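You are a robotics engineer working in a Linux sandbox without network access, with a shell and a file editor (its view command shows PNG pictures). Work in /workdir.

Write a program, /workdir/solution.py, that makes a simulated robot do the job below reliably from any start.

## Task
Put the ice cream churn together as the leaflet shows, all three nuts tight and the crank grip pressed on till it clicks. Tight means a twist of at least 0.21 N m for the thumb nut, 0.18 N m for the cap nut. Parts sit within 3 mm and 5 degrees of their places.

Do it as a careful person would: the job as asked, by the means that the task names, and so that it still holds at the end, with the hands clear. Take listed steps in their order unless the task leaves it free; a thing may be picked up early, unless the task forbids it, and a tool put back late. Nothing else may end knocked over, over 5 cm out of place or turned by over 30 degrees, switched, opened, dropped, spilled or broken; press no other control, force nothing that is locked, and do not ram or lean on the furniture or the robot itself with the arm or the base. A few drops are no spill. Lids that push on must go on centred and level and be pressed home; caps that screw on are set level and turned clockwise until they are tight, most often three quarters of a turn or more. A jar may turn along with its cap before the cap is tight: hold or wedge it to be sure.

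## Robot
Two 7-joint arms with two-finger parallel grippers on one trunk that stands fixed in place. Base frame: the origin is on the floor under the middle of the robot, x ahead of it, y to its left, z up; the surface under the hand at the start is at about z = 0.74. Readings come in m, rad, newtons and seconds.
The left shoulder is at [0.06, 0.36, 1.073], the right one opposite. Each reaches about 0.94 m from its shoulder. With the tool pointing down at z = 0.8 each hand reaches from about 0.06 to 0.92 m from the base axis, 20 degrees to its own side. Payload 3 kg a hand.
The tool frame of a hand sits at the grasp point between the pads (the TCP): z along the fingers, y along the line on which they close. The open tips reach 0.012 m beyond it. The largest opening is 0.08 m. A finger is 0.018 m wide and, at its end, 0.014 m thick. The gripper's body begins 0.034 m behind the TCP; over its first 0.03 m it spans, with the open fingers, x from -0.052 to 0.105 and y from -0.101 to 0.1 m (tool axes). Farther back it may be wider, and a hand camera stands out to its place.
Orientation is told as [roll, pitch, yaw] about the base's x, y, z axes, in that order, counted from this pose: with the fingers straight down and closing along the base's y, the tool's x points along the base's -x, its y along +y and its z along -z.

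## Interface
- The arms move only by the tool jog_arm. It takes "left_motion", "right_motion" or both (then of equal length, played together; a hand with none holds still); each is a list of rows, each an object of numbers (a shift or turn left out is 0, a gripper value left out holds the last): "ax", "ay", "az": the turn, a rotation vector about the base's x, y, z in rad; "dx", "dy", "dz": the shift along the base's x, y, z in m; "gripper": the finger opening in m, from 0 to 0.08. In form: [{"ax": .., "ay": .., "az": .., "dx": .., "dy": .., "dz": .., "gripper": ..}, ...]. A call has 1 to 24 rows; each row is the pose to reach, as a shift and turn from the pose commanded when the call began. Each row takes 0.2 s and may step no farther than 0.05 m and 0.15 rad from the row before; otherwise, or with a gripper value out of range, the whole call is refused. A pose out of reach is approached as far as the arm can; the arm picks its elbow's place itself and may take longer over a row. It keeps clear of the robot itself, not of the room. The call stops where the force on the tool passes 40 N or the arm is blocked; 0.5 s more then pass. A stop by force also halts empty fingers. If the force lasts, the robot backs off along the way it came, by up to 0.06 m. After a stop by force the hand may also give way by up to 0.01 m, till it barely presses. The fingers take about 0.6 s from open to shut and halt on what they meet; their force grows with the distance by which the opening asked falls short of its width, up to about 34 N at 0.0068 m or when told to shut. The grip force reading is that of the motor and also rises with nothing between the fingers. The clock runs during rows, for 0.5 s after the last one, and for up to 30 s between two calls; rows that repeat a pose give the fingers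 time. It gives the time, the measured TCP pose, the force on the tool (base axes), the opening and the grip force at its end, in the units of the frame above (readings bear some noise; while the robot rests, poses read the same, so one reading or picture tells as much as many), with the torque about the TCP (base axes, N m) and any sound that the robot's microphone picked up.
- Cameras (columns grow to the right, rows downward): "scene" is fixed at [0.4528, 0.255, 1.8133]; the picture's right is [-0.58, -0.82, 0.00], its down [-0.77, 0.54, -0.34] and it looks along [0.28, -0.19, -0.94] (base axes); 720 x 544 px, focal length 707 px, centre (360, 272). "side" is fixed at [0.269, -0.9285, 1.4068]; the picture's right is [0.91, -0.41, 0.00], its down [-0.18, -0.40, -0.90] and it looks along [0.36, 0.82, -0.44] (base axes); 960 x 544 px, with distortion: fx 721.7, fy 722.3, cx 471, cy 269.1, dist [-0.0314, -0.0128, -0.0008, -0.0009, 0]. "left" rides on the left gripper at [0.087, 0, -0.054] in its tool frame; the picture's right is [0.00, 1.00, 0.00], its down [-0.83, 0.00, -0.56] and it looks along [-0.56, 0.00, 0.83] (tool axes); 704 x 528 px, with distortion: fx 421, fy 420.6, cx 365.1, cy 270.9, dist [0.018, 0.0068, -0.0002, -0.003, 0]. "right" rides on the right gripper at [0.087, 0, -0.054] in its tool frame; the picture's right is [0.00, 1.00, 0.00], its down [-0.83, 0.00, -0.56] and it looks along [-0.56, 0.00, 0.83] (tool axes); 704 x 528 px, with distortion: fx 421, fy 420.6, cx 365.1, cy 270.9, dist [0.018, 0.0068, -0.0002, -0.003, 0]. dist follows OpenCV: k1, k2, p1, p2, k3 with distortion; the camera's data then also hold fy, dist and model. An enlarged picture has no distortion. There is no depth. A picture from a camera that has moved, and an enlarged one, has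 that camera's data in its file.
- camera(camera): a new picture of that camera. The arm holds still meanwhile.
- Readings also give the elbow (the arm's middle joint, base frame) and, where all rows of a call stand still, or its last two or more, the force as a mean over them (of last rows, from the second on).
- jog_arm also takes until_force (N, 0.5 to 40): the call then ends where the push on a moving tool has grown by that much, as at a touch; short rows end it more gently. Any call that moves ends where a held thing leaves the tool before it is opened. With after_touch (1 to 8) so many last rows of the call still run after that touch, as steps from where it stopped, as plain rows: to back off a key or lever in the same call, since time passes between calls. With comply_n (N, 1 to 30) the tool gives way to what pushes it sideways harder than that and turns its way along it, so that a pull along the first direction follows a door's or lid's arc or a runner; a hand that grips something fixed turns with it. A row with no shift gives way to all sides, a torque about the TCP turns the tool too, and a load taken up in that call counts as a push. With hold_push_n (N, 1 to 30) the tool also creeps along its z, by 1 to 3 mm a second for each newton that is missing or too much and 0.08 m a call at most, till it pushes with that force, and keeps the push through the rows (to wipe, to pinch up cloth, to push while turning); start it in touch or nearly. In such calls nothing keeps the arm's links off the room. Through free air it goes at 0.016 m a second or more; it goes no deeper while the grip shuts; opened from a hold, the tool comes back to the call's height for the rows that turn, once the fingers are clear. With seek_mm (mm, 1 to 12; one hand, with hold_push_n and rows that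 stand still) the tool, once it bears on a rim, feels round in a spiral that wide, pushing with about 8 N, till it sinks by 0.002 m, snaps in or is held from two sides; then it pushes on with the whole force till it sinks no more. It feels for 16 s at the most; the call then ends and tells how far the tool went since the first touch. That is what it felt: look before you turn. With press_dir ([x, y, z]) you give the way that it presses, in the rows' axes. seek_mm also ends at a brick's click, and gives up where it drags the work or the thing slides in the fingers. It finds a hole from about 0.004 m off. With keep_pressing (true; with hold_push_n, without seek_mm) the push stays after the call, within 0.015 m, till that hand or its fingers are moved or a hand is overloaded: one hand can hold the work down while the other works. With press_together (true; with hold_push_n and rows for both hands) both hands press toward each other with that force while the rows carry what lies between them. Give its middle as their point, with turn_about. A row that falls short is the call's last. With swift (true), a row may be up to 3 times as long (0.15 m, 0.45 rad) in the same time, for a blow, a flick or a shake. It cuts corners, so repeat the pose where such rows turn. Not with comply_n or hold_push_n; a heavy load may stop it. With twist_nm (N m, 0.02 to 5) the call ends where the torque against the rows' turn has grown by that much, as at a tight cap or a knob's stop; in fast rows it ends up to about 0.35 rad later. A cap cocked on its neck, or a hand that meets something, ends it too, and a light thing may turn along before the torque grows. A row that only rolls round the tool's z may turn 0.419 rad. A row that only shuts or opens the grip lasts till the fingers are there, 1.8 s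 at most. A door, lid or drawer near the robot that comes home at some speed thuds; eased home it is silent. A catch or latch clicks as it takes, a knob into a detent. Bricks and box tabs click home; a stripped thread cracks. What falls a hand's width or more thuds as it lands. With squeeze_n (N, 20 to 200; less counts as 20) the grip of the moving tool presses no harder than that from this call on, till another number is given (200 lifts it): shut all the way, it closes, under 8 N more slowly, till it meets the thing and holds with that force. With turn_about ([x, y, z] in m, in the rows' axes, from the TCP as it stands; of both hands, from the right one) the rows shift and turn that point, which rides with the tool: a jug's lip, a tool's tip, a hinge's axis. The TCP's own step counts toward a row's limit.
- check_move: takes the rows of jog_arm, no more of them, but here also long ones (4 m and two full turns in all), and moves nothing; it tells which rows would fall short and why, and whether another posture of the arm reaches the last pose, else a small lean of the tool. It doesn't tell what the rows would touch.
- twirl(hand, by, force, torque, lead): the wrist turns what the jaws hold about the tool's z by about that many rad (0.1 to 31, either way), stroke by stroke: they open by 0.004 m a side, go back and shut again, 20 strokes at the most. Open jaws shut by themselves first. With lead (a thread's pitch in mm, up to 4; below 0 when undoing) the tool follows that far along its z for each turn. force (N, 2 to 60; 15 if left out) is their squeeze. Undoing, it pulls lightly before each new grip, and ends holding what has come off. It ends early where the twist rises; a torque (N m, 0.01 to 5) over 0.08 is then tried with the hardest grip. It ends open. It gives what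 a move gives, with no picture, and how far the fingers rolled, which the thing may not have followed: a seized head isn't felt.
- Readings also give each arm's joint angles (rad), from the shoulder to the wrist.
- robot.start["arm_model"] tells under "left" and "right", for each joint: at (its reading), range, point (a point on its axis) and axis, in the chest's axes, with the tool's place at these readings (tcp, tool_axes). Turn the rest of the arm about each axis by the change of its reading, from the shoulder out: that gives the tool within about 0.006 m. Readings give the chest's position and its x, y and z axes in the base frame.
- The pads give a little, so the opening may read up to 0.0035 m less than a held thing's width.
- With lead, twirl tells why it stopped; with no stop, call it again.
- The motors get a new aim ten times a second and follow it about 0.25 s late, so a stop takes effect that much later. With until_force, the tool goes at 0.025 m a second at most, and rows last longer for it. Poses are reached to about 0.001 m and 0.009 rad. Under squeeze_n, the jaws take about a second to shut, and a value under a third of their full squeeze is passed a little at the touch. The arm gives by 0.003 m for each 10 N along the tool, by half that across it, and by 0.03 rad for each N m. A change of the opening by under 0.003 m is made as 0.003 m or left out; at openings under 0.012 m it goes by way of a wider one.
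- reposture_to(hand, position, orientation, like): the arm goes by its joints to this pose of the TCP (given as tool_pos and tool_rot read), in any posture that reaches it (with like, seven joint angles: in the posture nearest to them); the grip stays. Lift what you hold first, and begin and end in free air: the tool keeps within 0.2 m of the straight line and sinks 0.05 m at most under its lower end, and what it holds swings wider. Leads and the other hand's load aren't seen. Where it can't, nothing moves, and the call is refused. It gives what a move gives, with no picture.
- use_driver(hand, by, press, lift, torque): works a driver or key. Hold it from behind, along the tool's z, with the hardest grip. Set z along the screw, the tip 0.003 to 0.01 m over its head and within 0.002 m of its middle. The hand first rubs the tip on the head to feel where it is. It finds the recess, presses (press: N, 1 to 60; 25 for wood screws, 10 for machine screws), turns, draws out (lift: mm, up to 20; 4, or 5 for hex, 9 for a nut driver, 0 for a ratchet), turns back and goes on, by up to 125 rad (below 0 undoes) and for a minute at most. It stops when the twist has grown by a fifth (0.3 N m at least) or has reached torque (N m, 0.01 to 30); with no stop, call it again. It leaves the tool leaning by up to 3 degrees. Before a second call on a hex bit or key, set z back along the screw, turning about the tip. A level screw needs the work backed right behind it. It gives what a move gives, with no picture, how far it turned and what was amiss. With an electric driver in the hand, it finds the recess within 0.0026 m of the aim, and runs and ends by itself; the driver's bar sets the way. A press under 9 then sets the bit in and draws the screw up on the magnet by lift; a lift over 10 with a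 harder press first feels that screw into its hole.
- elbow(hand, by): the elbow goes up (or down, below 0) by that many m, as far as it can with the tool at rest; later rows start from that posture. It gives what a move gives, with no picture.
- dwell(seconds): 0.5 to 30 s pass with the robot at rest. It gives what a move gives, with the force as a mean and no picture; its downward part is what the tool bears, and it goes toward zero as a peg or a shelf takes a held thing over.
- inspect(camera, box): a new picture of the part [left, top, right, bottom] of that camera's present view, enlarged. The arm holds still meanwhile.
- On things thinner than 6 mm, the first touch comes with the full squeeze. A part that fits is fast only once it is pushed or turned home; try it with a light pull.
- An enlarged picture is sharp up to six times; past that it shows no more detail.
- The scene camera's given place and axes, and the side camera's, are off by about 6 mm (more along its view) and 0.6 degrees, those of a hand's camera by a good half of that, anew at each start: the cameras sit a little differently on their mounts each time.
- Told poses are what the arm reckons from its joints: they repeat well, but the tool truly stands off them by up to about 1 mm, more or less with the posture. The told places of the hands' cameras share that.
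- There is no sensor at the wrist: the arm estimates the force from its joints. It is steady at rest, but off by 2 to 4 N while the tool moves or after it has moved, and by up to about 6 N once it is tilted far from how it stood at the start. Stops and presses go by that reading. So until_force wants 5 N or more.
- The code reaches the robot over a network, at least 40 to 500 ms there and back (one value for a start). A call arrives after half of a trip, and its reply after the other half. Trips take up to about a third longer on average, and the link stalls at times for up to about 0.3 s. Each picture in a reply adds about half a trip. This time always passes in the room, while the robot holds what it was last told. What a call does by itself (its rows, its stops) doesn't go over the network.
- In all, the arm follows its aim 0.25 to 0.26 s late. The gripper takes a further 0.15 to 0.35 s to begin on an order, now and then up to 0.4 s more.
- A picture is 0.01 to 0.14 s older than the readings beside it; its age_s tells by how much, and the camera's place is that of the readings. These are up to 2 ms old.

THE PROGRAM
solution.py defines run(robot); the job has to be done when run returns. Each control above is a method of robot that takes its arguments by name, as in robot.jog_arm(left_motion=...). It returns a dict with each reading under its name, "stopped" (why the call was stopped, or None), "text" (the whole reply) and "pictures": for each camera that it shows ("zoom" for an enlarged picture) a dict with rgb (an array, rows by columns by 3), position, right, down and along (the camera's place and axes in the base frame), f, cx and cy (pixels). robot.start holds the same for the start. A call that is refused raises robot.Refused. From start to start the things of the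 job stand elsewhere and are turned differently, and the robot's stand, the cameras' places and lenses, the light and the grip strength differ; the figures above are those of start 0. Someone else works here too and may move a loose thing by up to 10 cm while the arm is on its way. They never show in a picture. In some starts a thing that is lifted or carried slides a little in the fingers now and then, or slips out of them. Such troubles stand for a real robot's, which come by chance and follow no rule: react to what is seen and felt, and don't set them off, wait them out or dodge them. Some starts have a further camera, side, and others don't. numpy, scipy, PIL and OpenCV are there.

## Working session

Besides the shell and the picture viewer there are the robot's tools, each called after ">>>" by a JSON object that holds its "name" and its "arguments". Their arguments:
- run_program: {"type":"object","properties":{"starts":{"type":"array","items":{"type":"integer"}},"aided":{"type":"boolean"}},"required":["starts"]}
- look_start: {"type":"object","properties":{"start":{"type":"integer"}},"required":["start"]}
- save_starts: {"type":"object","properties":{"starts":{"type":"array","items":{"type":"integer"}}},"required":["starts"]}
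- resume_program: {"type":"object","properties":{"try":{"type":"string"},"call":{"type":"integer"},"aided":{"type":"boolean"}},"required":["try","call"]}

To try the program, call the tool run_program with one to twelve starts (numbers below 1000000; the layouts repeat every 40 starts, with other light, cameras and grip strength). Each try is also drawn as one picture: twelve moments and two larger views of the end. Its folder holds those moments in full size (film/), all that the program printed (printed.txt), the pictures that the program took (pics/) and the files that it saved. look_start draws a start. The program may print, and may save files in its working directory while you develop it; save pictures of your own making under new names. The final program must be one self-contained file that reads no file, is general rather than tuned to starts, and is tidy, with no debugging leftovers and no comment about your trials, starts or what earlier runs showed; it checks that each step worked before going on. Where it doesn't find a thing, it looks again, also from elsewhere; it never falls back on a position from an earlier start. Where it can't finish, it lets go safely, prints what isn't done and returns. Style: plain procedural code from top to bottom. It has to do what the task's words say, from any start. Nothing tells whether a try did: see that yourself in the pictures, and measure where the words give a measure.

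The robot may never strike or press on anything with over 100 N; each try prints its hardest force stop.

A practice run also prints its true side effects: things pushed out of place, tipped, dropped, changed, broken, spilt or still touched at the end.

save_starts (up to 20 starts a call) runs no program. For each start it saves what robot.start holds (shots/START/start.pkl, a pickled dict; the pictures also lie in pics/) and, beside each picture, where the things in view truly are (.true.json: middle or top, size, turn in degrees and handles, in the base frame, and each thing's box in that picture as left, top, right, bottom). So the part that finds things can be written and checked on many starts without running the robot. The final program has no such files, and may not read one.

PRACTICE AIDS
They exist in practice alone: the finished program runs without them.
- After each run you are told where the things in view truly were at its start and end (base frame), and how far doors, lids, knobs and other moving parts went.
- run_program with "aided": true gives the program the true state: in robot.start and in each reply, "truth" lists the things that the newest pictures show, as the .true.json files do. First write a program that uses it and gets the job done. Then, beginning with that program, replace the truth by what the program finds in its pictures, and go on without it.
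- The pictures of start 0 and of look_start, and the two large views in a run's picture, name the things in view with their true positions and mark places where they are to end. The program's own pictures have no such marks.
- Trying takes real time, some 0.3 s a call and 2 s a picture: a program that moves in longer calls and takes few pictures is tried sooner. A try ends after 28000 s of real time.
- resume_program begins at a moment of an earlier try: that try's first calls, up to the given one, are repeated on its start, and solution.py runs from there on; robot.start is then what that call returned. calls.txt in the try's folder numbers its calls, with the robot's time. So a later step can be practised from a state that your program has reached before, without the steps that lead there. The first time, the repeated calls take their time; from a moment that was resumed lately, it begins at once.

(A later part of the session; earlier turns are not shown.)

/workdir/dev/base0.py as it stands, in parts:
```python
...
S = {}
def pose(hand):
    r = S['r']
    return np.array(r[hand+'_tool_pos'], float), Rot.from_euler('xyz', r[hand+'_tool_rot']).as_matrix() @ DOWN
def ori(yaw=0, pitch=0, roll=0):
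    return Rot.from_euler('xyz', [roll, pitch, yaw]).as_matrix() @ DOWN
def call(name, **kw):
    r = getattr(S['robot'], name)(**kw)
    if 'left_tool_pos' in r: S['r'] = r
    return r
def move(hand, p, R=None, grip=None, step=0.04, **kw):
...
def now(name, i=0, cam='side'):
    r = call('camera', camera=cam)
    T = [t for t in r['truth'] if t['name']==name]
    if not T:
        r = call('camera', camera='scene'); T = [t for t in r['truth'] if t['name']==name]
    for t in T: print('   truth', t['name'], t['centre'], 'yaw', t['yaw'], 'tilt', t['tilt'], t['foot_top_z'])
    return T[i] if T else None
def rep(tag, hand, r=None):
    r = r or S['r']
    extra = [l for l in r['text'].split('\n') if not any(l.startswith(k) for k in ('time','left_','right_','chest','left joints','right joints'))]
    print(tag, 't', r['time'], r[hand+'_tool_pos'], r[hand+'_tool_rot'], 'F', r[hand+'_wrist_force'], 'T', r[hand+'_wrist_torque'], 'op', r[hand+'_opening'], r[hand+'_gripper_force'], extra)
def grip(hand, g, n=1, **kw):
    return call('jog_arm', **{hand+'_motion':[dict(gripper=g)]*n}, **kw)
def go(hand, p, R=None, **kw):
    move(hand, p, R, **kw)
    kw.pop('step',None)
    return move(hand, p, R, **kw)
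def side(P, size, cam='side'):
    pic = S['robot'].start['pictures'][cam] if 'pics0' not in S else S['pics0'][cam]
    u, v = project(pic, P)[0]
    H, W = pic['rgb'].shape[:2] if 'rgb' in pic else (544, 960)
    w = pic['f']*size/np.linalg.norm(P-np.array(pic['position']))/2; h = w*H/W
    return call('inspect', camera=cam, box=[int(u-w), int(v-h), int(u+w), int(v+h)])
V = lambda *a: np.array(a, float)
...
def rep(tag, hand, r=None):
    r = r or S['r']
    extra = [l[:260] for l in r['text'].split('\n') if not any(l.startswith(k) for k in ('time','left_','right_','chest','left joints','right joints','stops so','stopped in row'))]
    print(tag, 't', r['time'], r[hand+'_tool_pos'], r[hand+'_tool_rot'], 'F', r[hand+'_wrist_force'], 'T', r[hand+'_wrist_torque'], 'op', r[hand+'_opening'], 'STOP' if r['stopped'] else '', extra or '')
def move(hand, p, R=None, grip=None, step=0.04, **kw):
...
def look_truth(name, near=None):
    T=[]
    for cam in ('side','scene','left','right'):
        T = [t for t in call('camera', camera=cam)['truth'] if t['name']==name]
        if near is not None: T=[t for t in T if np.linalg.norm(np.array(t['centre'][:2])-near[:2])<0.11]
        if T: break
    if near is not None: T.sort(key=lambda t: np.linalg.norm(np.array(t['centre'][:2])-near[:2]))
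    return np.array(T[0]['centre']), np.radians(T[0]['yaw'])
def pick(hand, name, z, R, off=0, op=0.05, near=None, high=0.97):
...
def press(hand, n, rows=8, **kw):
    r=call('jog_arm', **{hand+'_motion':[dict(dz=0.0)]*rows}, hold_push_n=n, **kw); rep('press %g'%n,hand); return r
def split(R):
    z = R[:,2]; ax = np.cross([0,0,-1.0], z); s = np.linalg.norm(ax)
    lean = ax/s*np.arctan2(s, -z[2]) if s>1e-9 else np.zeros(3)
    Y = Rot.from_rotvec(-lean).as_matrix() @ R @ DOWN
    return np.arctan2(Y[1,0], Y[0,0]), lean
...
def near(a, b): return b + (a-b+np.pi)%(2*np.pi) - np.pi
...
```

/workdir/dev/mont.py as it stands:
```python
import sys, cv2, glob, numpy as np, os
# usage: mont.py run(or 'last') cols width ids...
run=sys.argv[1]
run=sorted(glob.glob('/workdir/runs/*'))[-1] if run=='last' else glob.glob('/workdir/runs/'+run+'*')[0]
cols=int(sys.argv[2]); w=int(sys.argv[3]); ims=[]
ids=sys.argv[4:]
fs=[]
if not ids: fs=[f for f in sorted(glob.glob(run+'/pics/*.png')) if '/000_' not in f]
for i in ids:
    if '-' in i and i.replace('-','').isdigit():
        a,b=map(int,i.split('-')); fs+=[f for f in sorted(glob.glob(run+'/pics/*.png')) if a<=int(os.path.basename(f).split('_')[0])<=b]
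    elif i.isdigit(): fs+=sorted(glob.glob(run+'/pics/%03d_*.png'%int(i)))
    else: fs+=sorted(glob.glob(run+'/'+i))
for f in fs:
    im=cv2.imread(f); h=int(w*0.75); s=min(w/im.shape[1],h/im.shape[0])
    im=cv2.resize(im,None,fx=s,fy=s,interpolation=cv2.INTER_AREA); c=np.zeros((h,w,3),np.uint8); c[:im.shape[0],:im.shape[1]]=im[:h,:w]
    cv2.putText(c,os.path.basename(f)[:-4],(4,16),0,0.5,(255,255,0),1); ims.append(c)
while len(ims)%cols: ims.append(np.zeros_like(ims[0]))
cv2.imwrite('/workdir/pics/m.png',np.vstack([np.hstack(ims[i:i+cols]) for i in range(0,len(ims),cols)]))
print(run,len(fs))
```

```bash
cd /workdir; cat dev/base0.py - > solution.py <<'EOF'
def line(hand, p, R, grip=None, step=0.04, **kw):
    p0,R0=pose(hand); w=Rot.from_matrix(R@R0.T).as_rotvec(); n=max(1,int(np.ceil(max(np.linalg.norm(p-p0)/step,np.linalg.norm(w)/0.14))))
    rows=[dict(zip(('dx','dy','dz','ax','ay','az'),map(float,np.r_[p-p0,w]*(i+1)/n))) for i in range(n)]
    if grip is not None:
        for r in rows: r['gripper']=grip
    return call('jog_arm',**{hand+'_motion':rows},**kw)
def run(robot):
    S['robot']=robot; S['r']=robot.start; S['pics0']={'side':call('camera',camera='side')['pictures']['side']}
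    L='left'; Rr='right'
    d,dy=look_truth('cap nut'); c,cy=look_truth('churn crank'); psi=np.radians(20); u=-V(np.cos(psi),np.sin(psi),0)
    call('jog_arm',left_motion=[dict(az=float(near(psi+np.pi-cy,0))*(i+1)/4) for i in range(4)]); now('churn crank')
    R=ori(psi,-np.pi/2-0.03)
    far=V(*d[:2],0.89)+0.15*u
    r=call('reposture_to',hand=Rr,position=[0.56,-0.1,1.03],orientation=[0,-np.pi/2-0.03,psi],like=[1.45,1.15,-0.9,1.55,-2.3,0.65,-2.9]); rep('repost',Rr); print(S['r']['right_joint angles'],S['r']['right_elbow'])
    line(Rr,far,R,grip=0.036); rep('far',Rr); print(S['r']['right_joint angles'],S['r']['right_elbow']); line(Rr,far,R); call('camera',camera='right')
    line(Rr,V(*d[:2],0.89)+0.06*u,R,until_force=8,step=0.01); rep('fork',Rr); print(S['r']['right_joint angles']); call('camera',camera='right'); call('camera',camera='left'); call('camera',camera='side'); side(V(*d[:2],0.9),0.45)
    if np.linalg.norm(pose(Rr)[0]-V(*d[:2],0.89)-0.06*u)<0.004:
      for k in range(4):
        r=call('twirl',hand=L,by=25,force=15,torque=0.3,lead=1.0); rep('twirl',L); rep('   right',Rr); now('cap nut'); now('churn crank'); side(V(*d[:2],0.91),0.2)
        if r['stopped']: break
    print('\n'*2+' '*1500)
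EOF
```

```text
(no output)
```

>>> {"name": "resume_program", "arguments": {"try": "011_start12", "call": 298, "aided": true}}

```text
start 12: the program ran to its end; ended at 679 s after 26 calls; force stops 0; side effects: none; picture: runs/014_start12/film.png
truly, at the start (base frame, m): churn tub middle [0.735, 0.16, 0.821], turned -87.0 degrees; churn canister middle [0.624, 0.347, 0.79], turned -103.0 degrees; dasher middle [0.776, 0.338, 0.82], turned -102.0 degrees; canister lid middle [0.754, 0.47, 0.753], turned -69.0 degrees; churn bridge middle [0.678, -0.051, 0.746], turned -1.0 degrees; churn crank middle [0.799, -0.174, 0.758], turned -93.0 degrees; thumb nut middle [0.607, -0.108, 0.747], turned -92.0 degrees; thumb nut middle [0.636, -0.196, 0.747], turned -74.0 degrees; cap nut middle [0.711, -0.116, 0.75], turned -96.0 degrees; crank grip middle [0.699, -0.185, 0.763], turned -114.0 degrees; dasher stand middle [0.776, 0.338, 0.751], turned -102.0 degrees
truly, at the end (base frame, m): churn tub middle [0.735, 0.162, 0.821], turned -88.0 degrees; churn canister middle [0.735, 0.161, 0.804], turned -105.0 degrees; canister lid middle [0.735, 0.161, 0.86], turned -129.0 degrees; churn bridge middle [0.735, 0.162, 0.882], turned -88.0 degrees; churn crank middle [0.708, 0.155, 0.908], turned -168.0 degrees; thumb nut middle [0.732, 0.258, 0.895], turned -79.0 degrees; thumb nut middle [0.636, -0.196, 0.747], turned -74.0 degrees; cap nut middle [0.734, 0.161, 0.911], turned -109.0 degrees; crank grip middle [0.699, -0.185, 0.763], turned -114.0 degrees; dasher stand middle [0.776, 0.338, 0.751], turned -102.0 degrees; churn leaflet middle [1.031, 0.032, 0.873], turned -105.0 degrees
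[-1.2, 0.3, 0.7] T [0.0, -0.09, 0.04] op 0.0418  ['fingers rolled: 15.708', 'strokes: 6']
   right t 634.0 [0.6774, 0.1412, 0.8905] [-2.835, -1.543, -3.096] F [-2.0, 0.3, -3.2] T [0.08, -0.3, -0.24] op 0.0362  ['fingers rolled: 15.708', 'strokes: 6']
   truth cap nut [0.733, 0.161, 0.912] yaw 38.0 tilt 1 [0.901, 0.922]
   truth churn crank [0.708, 0.156, 0.908] yaw -168.0 tilt 1 [0.888, 0.927]
twirl t 678.5 [0.7339, 0.1616, 0.9167] [0.007, 0.002, -0.695] F [-1.0, -0.3, -0.4] T [0.05, -0.07, 0.08] op 0.042 STOP ['fingers rolled: 3.595', 'strokes: 5', 'stopped: the twist at the wrist rose to the torque asked for']
   right t 678.5 [0.6774, 0.1412, 0.8905] [-2.835, -1.543, -3.096] F [-0.6, 1.8, -3.4] T [0.05, -0.15, -0.36] op 0.0362 STOP ['fingers rolled: 3.595', 'strokes: 5', 'stopped: the twist at the wrist rose to the torque asked for']
   truth cap nut [0.734, 0.161, 0.911] yaw -109.0 tilt 1 [0.901, 0.922]
   truth churn crank [0.708, 0.155, 0.908] yaw -168.0 tilt 1 [0.889, 0.927]
```

```bash
cd /workdir; dev/pr last 270; python3 dev/mont.py last 3 480 'pics/*zoom.png' 'pics/*[1-9]*_right.png' | tail -1
```

```text
/workdir/runs/014_start12
   truth churn crank [0.708, 0.152, 0.905] yaw -160.0 tilt 8 [0.881, 0.93]
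repost t 498.6 [0.5598, -0.1002, 1.0297] [3.02, -1.541, -2.676] F [-1.1, 0.3, -2.5] T [0.0, -0.26, -0.27] op 0.0452  
[2.152, 1.014, -1.517, 2.519, -2.852, 0.78, -2.311] [-0.0199, -0.088, 1.236]
far t 500.6 [0.5934, 0.1109, 0.8898] [3.044, -1.539, -2.693] F [-2.8, -1.6, -1.9] T [-0.12, -0.05, 0.01] op 0.0362  
[1.861, 1.311, -1.159, 1.859, -2.232, 0.552, -2.686] [0.0428, -0.038, 1.1218]
fork t 505.9 [0.6769, 0.1411, 0.8895] [-2.833, -1.545, -3.1] F [-2.6, -0.9, -3.4] T [0.03, -0.24, -0.18] op 0.0362  
[1.59, 1.375, -1.14, 1.51, -2.217, 0.468, -2.779]
twirl t 571.7 [0.734, 0.1622, 0.9205] [-0.01, 0.004, 2.204] F [0.1, -0.2, -1.4] T [-0.09, 0.0, 0.03] op 0.0418  ['fingers rolled: 20.42', 'strokes: 7']
   right t 571.7 [0.6772, 0.1413, 0.8906] [-2.836, -1.543, -3.095] F [-2.0, 1.6, -2.1] T [0.0, -0.07, -0.29] op 0.0362  ['fingers rolled: 20.42', 'strokes: 7']
   truth cap nut [0.733, 0.161, 0.914] yaw -146.0 tilt 0 [0.903, 0.925]
   truth churn crank [0.706, 0.155, 0.906] yaw -168.0 tilt 8 [0.882, 0.929]
twirl t 634.0 [0.7336, 0.1621, 0.9171] [-0.007, 0.005, 2.194] F [-1.2, 0.3, 0.7] T [0.0, -0.09, 0.04] op 0.0418  ['fingers rolled: 15.708', 'strokes: 6']
   right t 634.0 [0.6774, 0.1412, 0.8905] [-2.835, -1.543, -3.096] F [-2.0, 0.3, -3.2] T [0.08, -0.3, -0.24] op 0.0362  ['fingers rolled: 15.708', 'strokes: 6']
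   truth cap nut [0.733, 0.161, 0.912] yaw 38.0 tilt 1 [0.901, 0.922]
   truth churn crank [0.708, 0.156, 0.908] yaw -168.0 tilt 1 [0.888, 0.927]
twirl t 678.5 [0.7339, 0.1616, 0.9167] [0.007, 0.002, -0.695] F [-1.0, -0.3, -0.4] T [0.05, -0.07, 0.08] op 0.042 STOP ['fingers rolled: 3.595', 'strokes: 5', 'stopped: the twist at the wrist rose to the torque asked for']
   right t 678.5 [0.6774, 0.1412, 0.8905] [-2.835, -1.543, -3.096] F [-0.6, 1.8, -3.4] T [0.05, -0.15, -0.36] op 0.0362 STOP ['fingers rolled: 3.595', 'strokes: 5', 'stopped: the twist at the wrist rose to the torque asked for']
   truth cap nut [0.734, 0.161, 0.911] yaw -109.0 tilt 1 [0.901, 0.922]
   truth churn crank [0.708, 0.155, 0.908] yaw -168.0 tilt 1 [0.889, 0.927]
/workdir/runs/014_start12 6
```

View /workdir/pics/m.png

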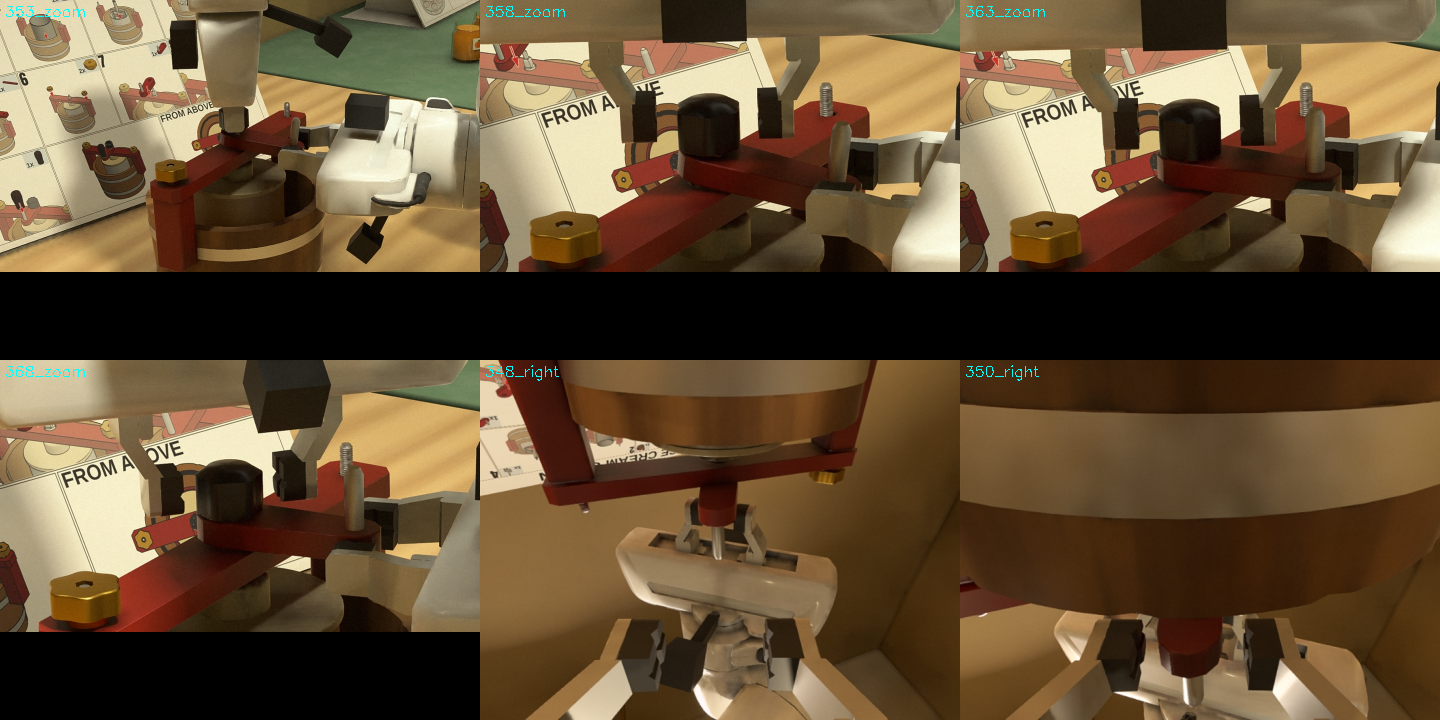

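```bash
cd /workdir; sed -n '/^def line/,/return call/p' solution.py >> dev/base0.py; tail -1 runs/014_start12/calls.txt; cat dev/base0.py - > solution.py <<'EOF'
def tr(tag):
    r=call('camera',camera='side'); T={t['name']:t for t in r['truth']}; s=S['r']
    print(tag,'yaw',s['left_tool_rot'][2],'Tz',s['left_wrist_torque'][2],'op',s['left_opening'],'FL',s['left_wrist_force'],'FR',s['right_wrist_force'],'nut',T.get('cap nut',{}).get('yaw'),'crank',T.get('churn crank',{}).get('yaw'),[l for l in s['text'].split('\n') if 'sound' in l or 'heard' in l])
def run(robot):
    S['robot']=robot; S['r']=robot.start
    L='left'; Rr='right'
    call('dwell',seconds=0.5); tr('start')
    call('jog_arm',left_motion=[dict(az=0.1),dict(az=0.2)]); tr('back')
    call('jog_arm',left_motion=[dict(az=-0.1),dict(az=-0.2)]); tr('fwd')
    grip(L,0); tr('shut')
    for k in range(26):
        call('jog_arm',left_motion=[dict(az=-0.04)]); tr('turn')
    grip(L,0.045); tr('open')
    print('\n'*2+' '*1500)
EOF
```

```text
324 679.0 s inspect
```

>>> {"name": "resume_program", "arguments": {"try": "014_start12", "call": 324, "aided": true}}

```text
start 12: the program ran to its end; ended at 713 s after 62 calls; force stops 0; side effects: none; picture: runs/015_start12/film.png
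truly, at the start (base frame, m): churn tub middle [0.735, 0.16, 0.821], turned -87.0 degrees; churn canister middle [0.624, 0.347, 0.79], turned -103.0 degrees; dasher middle [0.776, 0.338, 0.82], turned -102.0 degrees; canister lid middle [0.754, 0.47, 0.753], turned -69.0 degrees; churn bridge middle [0.678, -0.051, 0.746], turned -1.0 degrees; churn crank middle [0.799, -0.174, 0.758], turned -93.0 degrees; thumb nut middle [0.607, -0.108, 0.747], turned -92.0 degrees; thumb nut middle [0.636, -0.196, 0.747], turned -74.0 degrees; cap nut middle [0.711, -0.116, 0.75], turned -96.0 degrees; crank grip middle [0.699, -0.185, 0.763], turned -114.0 degrees; dasher stand middle [0.776, 0.338, 0.751], turned -102.0 degrees
truly, at the end (base frame, m): churn tub middle [0.735, 0.16, 0.821], turned -89.0 degrees; churn canister middle [0.735, 0.159, 0.804], turned -106.0 degrees; canister lid middle [0.735, 0.159, 0.86], turned -130.0 degrees; churn bridge middle [0.735, 0.16, 0.882], turned -89.0 degrees; churn crank middle [0.708, 0.154, 0.908], turned -170.0 degrees; thumb nut middle [0.733, 0.256, 0.895], turned -79.0 degrees; thumb nut middle [0.636, -0.196, 0.747], turned -74.0 degrees; cap nut middle [0.734, 0.159, 0.911], turned -125.0 degrees; crank grip middle [0.699, -0.185, 0.763], turned -114.0 degrees; dasher stand middle [0.776, 0.338, 0.751], turned -102.0 degrees; churn leaflet middle [1.031, 0.032, 0.873], turned -105.0 degrees
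op 0.0261 FL [2.3, 2.3, -0.9] FR [-2.2, 4.9, -1.9] nut -125.0 crank -173.0 []
turn yaw -1.445 Tz 0.38 op 0.0261 FL [0.1, 1.1, -1.4] FR [-2.4, 5.3, -1.7] nut -127.0 crank -174.0 []
turn yaw -1.487 Tz 0.29 op 0.0258 FL [-0.4, 0.6, -0.8] FR [-2.5, 5.3, -3.1] nut -129.0 crank -174.0 []
turn yaw -1.521 Tz 0.43 op 0.0261 FL [-1.4, 0.2, -0.8] FR [-2.1, 5.9, -2.7] nut -130.0 crank -174.0 []
turn yaw -1.56 Tz 0.51 op 0.0261 FL [1.4, 0.1, -0.9] FR [-2.5, 5.5, -2.8] nut -130.0 crank -175.0 []
turn yaw -1.607 Tz 0.5 op 0.0264 FL [2.3, 1.4, -0.8] FR [-3.0, 4.5, -2.5] nut -130.0 crank -175.0 []
turn yaw -1.642 Tz 0.39 op 0.0264 FL [2.5, 1.6, -0.4] FR [-3.1, 4.1, -2.6] nut -130.0 crank -175.0 []
turn yaw -1.69 Tz 0.4 op 0.0264 FL [3.1, -0.3, -0.7] FR [-3.8, 3.3, -2.4] nut -130.0 crank -174.0 []
turn yaw -1.733 Tz 0.23 op 0.0267 FL [2.7, -0.4, 0.1] FR [-4.4, 2.8, -2.3] nut -129.0 crank -174.0 []
open yaw -1.738 Tz 0.02 op 0.0444 FL [-1.6, 0.4, -0.7] FR [-3.5, -0.5, -1.4] nut -125.0 crank -170.0 []
```

```bash
cd /workdir; dev/pr last 200
```

```text
/workdir/runs/015_start12
start yaw -0.694 Tz 0.07 op 0.042 FL [-1.0, -0.3, -0.4] FR [-0.8, 1.8, -3.5] nut -109.0 crank -168.0 []
back yaw -0.497 Tz -0.04 op 0.042 FL [-0.4, -0.8, -0.7] FR [-0.7, 1.8, -3.5] nut -109.0 crank -168.0 []
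fwd yaw -0.696 Tz 0.0 op 0.042 FL [-1.0, 1.8, -0.4] FR [-0.8, 1.9, -3.5] nut -109.0 crank -168.0 []
shut yaw -0.698 Tz 0.0 op 0.0261 FL [-1.0, 1.7, -0.3] FR [-0.7, 1.9, -3.5] nut -109.0 crank -168.0 []
turn yaw -0.735 Tz 0.12 op 0.0261 FL [-1.1, 0.4, -0.8] FR [-1.4, 4.1, -2.9] nut -111.0 crank -170.0 []
turn yaw -0.77 Tz 0.29 op 0.0261 FL [1.2, -1.0, -0.7] FR [-2.2, 5.3, -1.9] nut -113.0 crank -172.0 []
turn yaw -0.81 Tz 0.37 op 0.0261 FL [1.3, -1.1, -0.6] FR [-2.3, 5.7, -1.3] nut -115.0 crank -172.0 []
turn yaw -0.844 Tz 0.23 op 0.0261 FL [-0.4, -1.4, -0.4] FR [-3.3, 5.0, -1.7] nut -117.0 crank -172.0 []
turn yaw -0.892 Tz 0.41 op 0.0264 FL [1.2, -2.6, -0.6] FR [-4.2, 4.9, -2.3] nut -119.0 crank -172.0 []
turn yaw -0.929 Tz 0.43 op 0.0264 FL [-1.5, -1.5, -1.2] FR [-2.4, 6.2, -2.1] nut -120.0 crank -173.0 []
turn yaw -0.965 Tz 0.35 op 0.0264 FL [-1.1, -0.8, -1.7] FR [-2.5, 5.9, -1.5] nut -121.0 crank -172.0 []
turn yaw -1.011 Tz 0.34 op 0.0264 FL [-0.4, -1.1, -1.3] FR [-2.7, 5.7, -1.2] nut -121.0 crank -172.0 []
turn yaw -1.047 Tz 0.3 op 0.0264 FL [-0.6, -1.3, -0.8] FR [-2.7, 5.3, -1.3] nut -122.0 crank -172.0 []
turn yaw -1.089 Tz 0.28 op 0.0264 FL [-1.3, -1.7, -1.4] FR [-2.6, 5.0, -1.2] nut -122.0 crank -172.0 []
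turn yaw -1.133 Tz 0.26 op 0.0264 FL [-0.9, -1.1, -1.7] FR [-2.9, 4.6, -1.2] nut -122.0 crank -172.0 []
turn yaw -1.171 Tz 0.21 op 0.0264 FL [-0.8, -0.6, -1.1] FR [-3.2, 4.0, -1.0] nut -122.0 crank -171.0 []
turn yaw -1.211 Tz 0.23 op 0.0264 FL [-0.5, -0.8, -0.7] FR [-3.2, 3.4, -0.8] nut -122.0 crank -171.0 []
turn yaw -1.25 Tz 0.14 op 0.0261 FL [0.9, 1.7, -0.8] FR [-3.7, 2.7, -0.9] nut -122.0 crank -171.0 []
turn yaw -1.295 Tz 0.13 op 0.0261 FL [2.0, 1.7, 0.1] FR [-3.7, 1.9, -1.3] nut -121.0 crank -170.0 []
turn yaw -1.33 Tz 0.2 op 0.0261 FL [0.2, 1.1, 0.2] FR [-2.7, 3.6, -2.2] nut -123.0 crank -171.0 []
turn yaw -1.371 Tz 0.2 op 0.0261 FL [0.5, 1.0, -0.9] FR [-2.0, 4.7, -1.6] nut -124.0 crank -172.0 []
turn yaw -1.403 Tz 0.27 op 0.0261 FL [2.3, 2.3, -0.9] FR [-2.2, 4.9, -1.9] nut -125.0 crank -173.0 []
turn yaw -1.445 Tz 0.38 op 0.0261 FL [0.1, 1.1, -1.4] FR [-2.4, 5.3, -1.7] nut -127.0 crank -174.0 []
turn yaw -1.487 Tz 0.29 op 0.0258 FL [-0.4, 0.6, -0.8] FR [-2.5, 5.3, -3.1] nut -129.0 crank -174.0 []
turn yaw -1.521 Tz 0.43 op 0.0261 FL [-1.4, 0.2, -0.8] FR [-2.1, 5.9, -2.7] nut -130.0 crank -174.0 []
turn yaw -1.56 Tz 0.51 op 0.0261 FL [1.4, 0.1, -0.9] FR [-2.5, 5.5, -2.8] nut -130.0 crank -175.0 []
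turn yaw -1.607 Tz 0.5 op 0.0264 FL [2.3, 1.4, -0.8] FR [-3.0, 4.5, -2.5] nut -130.0 crank -175.0 []
turn yaw -1.642 Tz 0.39 op 0.0264 FL [2.5, 1.6, -0.4] FR [-3.1, 4.1, -2.6] nut -130.0 crank -175.0 []
turn yaw -1.69 Tz 0.4 op 0.0264 FL [3.1, -0.3, -0.7] FR [-3.8, 3.3, -2.4] nut -130.0 crank -174.0 []
turn yaw -1.733 Tz 0.23 op 0.0267 FL [2.7, -0.4, 0.1] FR [-4.4, 2.8, -2.3] nut -129.0 crank -174.0 []
open yaw -1.738 Tz 0.02 op 0.0444 FL [-1.6, 0.4, -0.7] FR [-3.5, -0.5, -1.4] nut -125.0 crank -170.0 []
```

```bash
cd /workdir; cat dev/base0.py - > solution.py <<'EOF'
def run(robot):
    S['robot']=robot; S['r']=robot.start; S['pics0']={'side':call('camera',camera='side')['pictures']['side']}
    L='left'; Rr='right'
    p,R=pose(Rr); line(Rr,p-0.09*R[:,2],R); line(Rr,V(0.56,-0.1,1.03),R)
    r=call('reposture_to',hand=Rr,position=[0.56,-0.3,1.03],orientation=[0,0,0],like=[0.1,0,0,2.2,0,0.9,0.1]); rep('repost',Rr); print(S['r']['right_joint angles'])
    grip(L,0); call('jog_arm',left_motion=[dict(az=-0.05*(i+1)) for i in range(2)]); now('churn crank'); grip(L,0.045); now('churn crank')
    p,R=pose(L); move(L,p+V(0,0,0.07),R); move(L,V(0.6,0.3,1.0),ori(0))
    R=ori(0); pick(Rr,'crank grip',0.777,R,op=0.045,high=0.87)
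    go(Rr,V(0.62,-0.04,0.87),R); move(Rr,V(0.62,-0.04,0.79),R); move(Rr,V(0.62,-0.04,0.76),R,until_force=5,step=0.003); rep('set',Rr)
    grip(Rr,0.045); move(Rr,V(0.62,-0.04,0.9),R); move(Rr,V(0.55,-0.4,1.0),R)
    pick(L,'crank grip',0.777,R,op=0.045,high=1.0); call('camera',camera='left')
    d,_=look_truth('cap nut'); c,cy=look_truth('churn crank'); d=d+0.055*V(np.cos(cy),np.sin(cy),0); R=ori(0.0)
    go(L,V(*d[:2],1.0),R); go(L,V(*d[:2],0.975),R); now('crank grip'); call('camera',camera='left'); side(V(*d[:2],0.93),0.15)
    move(L,V(*d[:2],0.93),R,until_force=5,step=0.002); rep('down',L); now('crank grip'); now('churn crank'); side(V(*d[:2],0.93),0.15)
    for n in (6,10,15,20,28):
        r=press(L,n); now('crank grip'); now('churn crank')
    side(V(*d[:2],0.93),0.15)
    p,R=pose(L); move(L,p+V(0,0,0.006),R); rep('pull',L); now('crank grip'); now('churn crank'); move(L,p+V(0,0,0.004),R)
    grip(L,0.045); move(L,V(*d[:2],1.0),R); now('crank grip'); now('churn crank'); side(V(*d[:2],0.93),0.15)
    # drag the tub by its rim
    t,ty=look_truth('churn tub'); R=ori(-0.9); q=V(*t[:2],0)-0.081*R[:,1]
    move(L,q+V(0,0,1.0),R,grip=0.03); move(L,q+V(0,0,0.9),R,until_force=8); rep('rim',L)
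    print('\n'*2+' '*1500)
EOF
```

```text
(no output)
```

>>> {"name": "resume_program", "arguments": {"try": "014_start12", "call": 324, "aided": true}}

```text
start 12: the program ran to its end; ended at 771 s after 82 calls; force stops 0; side effects: none; picture: runs/016_start12/film.png
truly, at the start (base frame, m): churn tub middle [0.735, 0.16, 0.821], turned -87.0 degrees; churn canister middle [0.624, 0.347, 0.79], turned -103.0 degrees; dasher middle [0.776, 0.338, 0.82], turned -102.0 degrees; canister lid middle [0.754, 0.47, 0.753], turned -69.0 degrees; churn bridge middle [0.678, -0.051, 0.746], turned -1.0 degrees; churn crank middle [0.799, -0.174, 0.758], turned -93.0 degrees; thumb nut middle [0.607, -0.108, 0.747], turned -92.0 degrees; thumb nut middle [0.636, -0.196, 0.747], turned -74.0 degrees; cap nut middle [0.711, -0.116, 0.75], turned -96.0 degrees; crank grip middle [0.699, -0.185, 0.763], turned -114.0 degrees; dasher stand middle [0.776, 0.338, 0.751], turned -102.0 degrees
truly, at the end (base frame, m): churn tub middle [0.735, 0.162, 0.821], turned -88.0 degrees; churn canister middle [0.736, 0.161, 0.804], turned -105.0 degrees; canister lid middle [0.736, 0.161, 0.86], turned -129.0 degrees; churn bridge middle [0.735, 0.162, 0.882], turned -88.0 degrees; churn crank middle [0.708, 0.159, 0.908], turned -175.0 degrees; thumb nut middle [0.732, 0.258, 0.895], turned -79.0 degrees; thumb nut middle [0.636, -0.196, 0.747], turned -74.0 degrees; cap nut middle [0.734, 0.161, 0.911], turned -116.0 degrees; crank grip middle [0.679, 0.157, 0.923], turned -114.0 degrees; dasher stand middle [0.776, 0.338, 0.751], turned -102.0 degrees; churn leaflet middle [1.031, 0.032, 0.873], turned -105.0 degrees; jar lid middle [0.676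, -0.705, 0.76], turned -90.0 degrees; jar lid middle [0.756, -0.705, 0.76], turned -90.0 degrees
T [0.01, 0.01, 0.06] op 0.0238  ['heard: snap']
   truth crank grip [0.68, 0.152, 0.923] yaw -112.0 tilt 0 [0.9, 0.946]
   truth churn crank [0.709, 0.157, 0.908] yaw -171.0 tilt 1 [0.889, 0.927]
press 28 t 757.4 [0.6811, 0.1516, 0.9313] [-0.005, -0.009, -0.005] F [-5.5, -2.0, 27.9] T [0.19, 0.04, 0.1] op 0.0241  
   truth crank grip [0.68, 0.151, 0.923] yaw -109.0 tilt 1 [0.9, 0.946]
   truth churn crank [0.708, 0.156, 0.908] yaw -169.0 tilt 1 [0.888, 0.927]
pull t 758.9 [0.6812, 0.1524, 0.9316] [-0.005, -0.009, -0.005] F [-2.8, -2.7, 17.5] T [0.11, -0.13, -0.03] op 0.0241  
   truth crank grip [0.68, 0.152, 0.923] yaw -109.0 tilt 1 [0.9, 0.946]
   truth churn crank [0.709, 0.157, 0.908] yaw -169.0 tilt 1 [0.888, 0.927]
   truth crank grip [0.68, 0.152, 0.923] yaw -109.0 tilt 1 [0.9, 0.946]
   truth churn crank [0.709, 0.157, 0.908] yaw -170.0 tilt 1 [0.889, 0.927]
rim t 771.0 [0.6724, 0.1113, 0.9064] [-0.002, 0.005, -0.895] F [-0.5, 0.2, 0.0] T [0.02, -0.14, 0.14] op 0.0302 STOP
```

```bash
cd /workdir; dev/pr last 250; python3 dev/mont.py last 4 420 'pics/*zoom.png' 'pics/*[1-9]*_left.png' | tail -1
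```

```text
/workdir/runs/016_start12
repost t 687.4 [0.5601, -0.3001, 1.0298] [0.0, 0.0, -0.002] F [-0.1, 0.8, -1.7] T [0.0, -0.19, -0.1] op 0.0362  
[0.157, -0.084, -0.037, 2.279, -0.003, 0.946, 0.124]
   truth churn crank [0.708, 0.158, 0.908] yaw -173.0 tilt 1 [0.889, 0.927]
   truth churn crank [0.708, 0.158, 0.908] yaw -173.0 tilt 1 [0.889, 0.927]
grip crank grip t 704.6 [0.6992, -0.1849, 0.7767] [0.003, 0.005, -0.007] F [0.5, 0.5, -1.6] T [-0.03, -0.03, 0.04] op 0.0241  
set t 713.4 [0.6202, -0.0405, 0.7768] [0.003, 0.0, 0.0] F [-0.3, 0.4, -0.5] T [-0.04, -0.05, 0.05] op 0.0241 STOP 
grip crank grip t 731.2 [0.6203, -0.0407, 0.7768] [-0.007, 0.002, 0.006] F [-0.5, -0.7, -0.5] T [0.0, -0.03, 0.05] op 0.0238  
   truth crank grip [0.679, 0.153, 0.961] yaw -112.0 tilt 0 [0.938, 0.984]
down t 744.1 [0.6798, 0.1542, 0.9384] [0.0, 0.004, -0.003] F [-0.6, -0.7, 0.7] T [-0.03, -0.08, 0.04] op 0.0238 STOP 
   truth crank grip [0.68, 0.154, 0.925] yaw -113.0 tilt 0 [0.902, 0.948]
   truth churn crank [0.708, 0.157, 0.908] yaw -173.0 tilt 1 [0.889, 0.927]
press 6 t 746.9 [0.6798, 0.1537, 0.9381] [-0.002, 0.002, -0.003] F [-2.1, -0.7, 5.6] T [-0.02, -0.08, 0.04] op 0.0238  
   truth crank grip [0.68, 0.153, 0.924] yaw -113.0 tilt 0 [0.901, 0.947]
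   truth churn crank [0.708, 0.157, 0.908] yaw -172.0 tilt 1 [0.889, 0.927]
press 10 t 749.5 [0.6805, 0.1537, 0.9381] [-0.002, 0.002, -0.003] F [-4.2, -0.8, 11.1] T [-0.02, -0.02, 0.1] op 0.0238  
   truth crank grip [0.68, 0.153, 0.924] yaw -113.0 tilt 0 [0.901, 0.947]
   truth churn crank [0.709, 0.157, 0.908] yaw -172.0 tilt 1 [0.889, 0.927]
press 15 t 752.2 [0.6801, 0.1536, 0.9377] [-0.004, 0.0, -0.004] F [-3.7, -0.8, 14.2] T [-0.04, 0.04, 0.04] op 0.0238  
   truth crank grip [0.68, 0.153, 0.924] yaw -113.0 tilt 0 [0.901, 0.947]
   truth churn crank [0.708, 0.157, 0.908] yaw -172.0 tilt 1 [0.889, 0.927]
press 20 t 754.8 [0.6805, 0.1528, 0.9364] [-0.003, -0.005, -0.004] F [-6.5, -0.4, 19.3] T [0.01, 0.01, 0.06] op 0.0238  ['heard: snap']
   truth crank grip [0.68, 0.152, 0.923] yaw -112.0 tilt 0 [0.9, 0.946]
   truth churn crank [0.709, 0.157, 0.908] yaw -171.0 tilt 1 [0.889, 0.927]
press 28 t 757.4 [0.6811, 0.1516, 0.9313] [-0.005, -0.009, -0.005] F [-5.5, -2.0, 27.9] T [0.19, 0.04, 0.1] op 0.0241  
   truth crank grip [0.68, 0.151, 0.923] yaw -109.0 tilt 1 [0.9, 0.946]
   truth churn crank [0.708, 0.156, 0.908] yaw -169.0 tilt 1 [0.888, 0.927]
pull t 758.9 [0.6812, 0.1524, 0.9316] [-0.005, -0.009, -0.005] F [-2.8, -2.7, 17.5] T [0.11, -0.13, -0.03] op 0.0241  
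   truth crank grip [0.68, 0.152, 0.923] yaw -109.0 tilt 1 [0.9, 0.946]
   truth churn crank [0.709, 0.157, 0.908] yaw -169.0 tilt 1 [0.888, 0.927]
   truth crank grip [0.68, 0.152, 0.923] yaw -109.0 tilt 1 [0.9, 0.946]
   truth churn crank [0.709, 0.157, 0.908] yaw -170.0 tilt 1 [0.889, 0.927]
rim t 771.0 [0.6724, 0.1113, 0.9064] [-0.002, 0.005, -0.895] F [-0.5, 0.2, 0.0] T [0.02, -0.14, 0.14] op 0.0302 STOP 
/workdir/runs/016_start12 7
```

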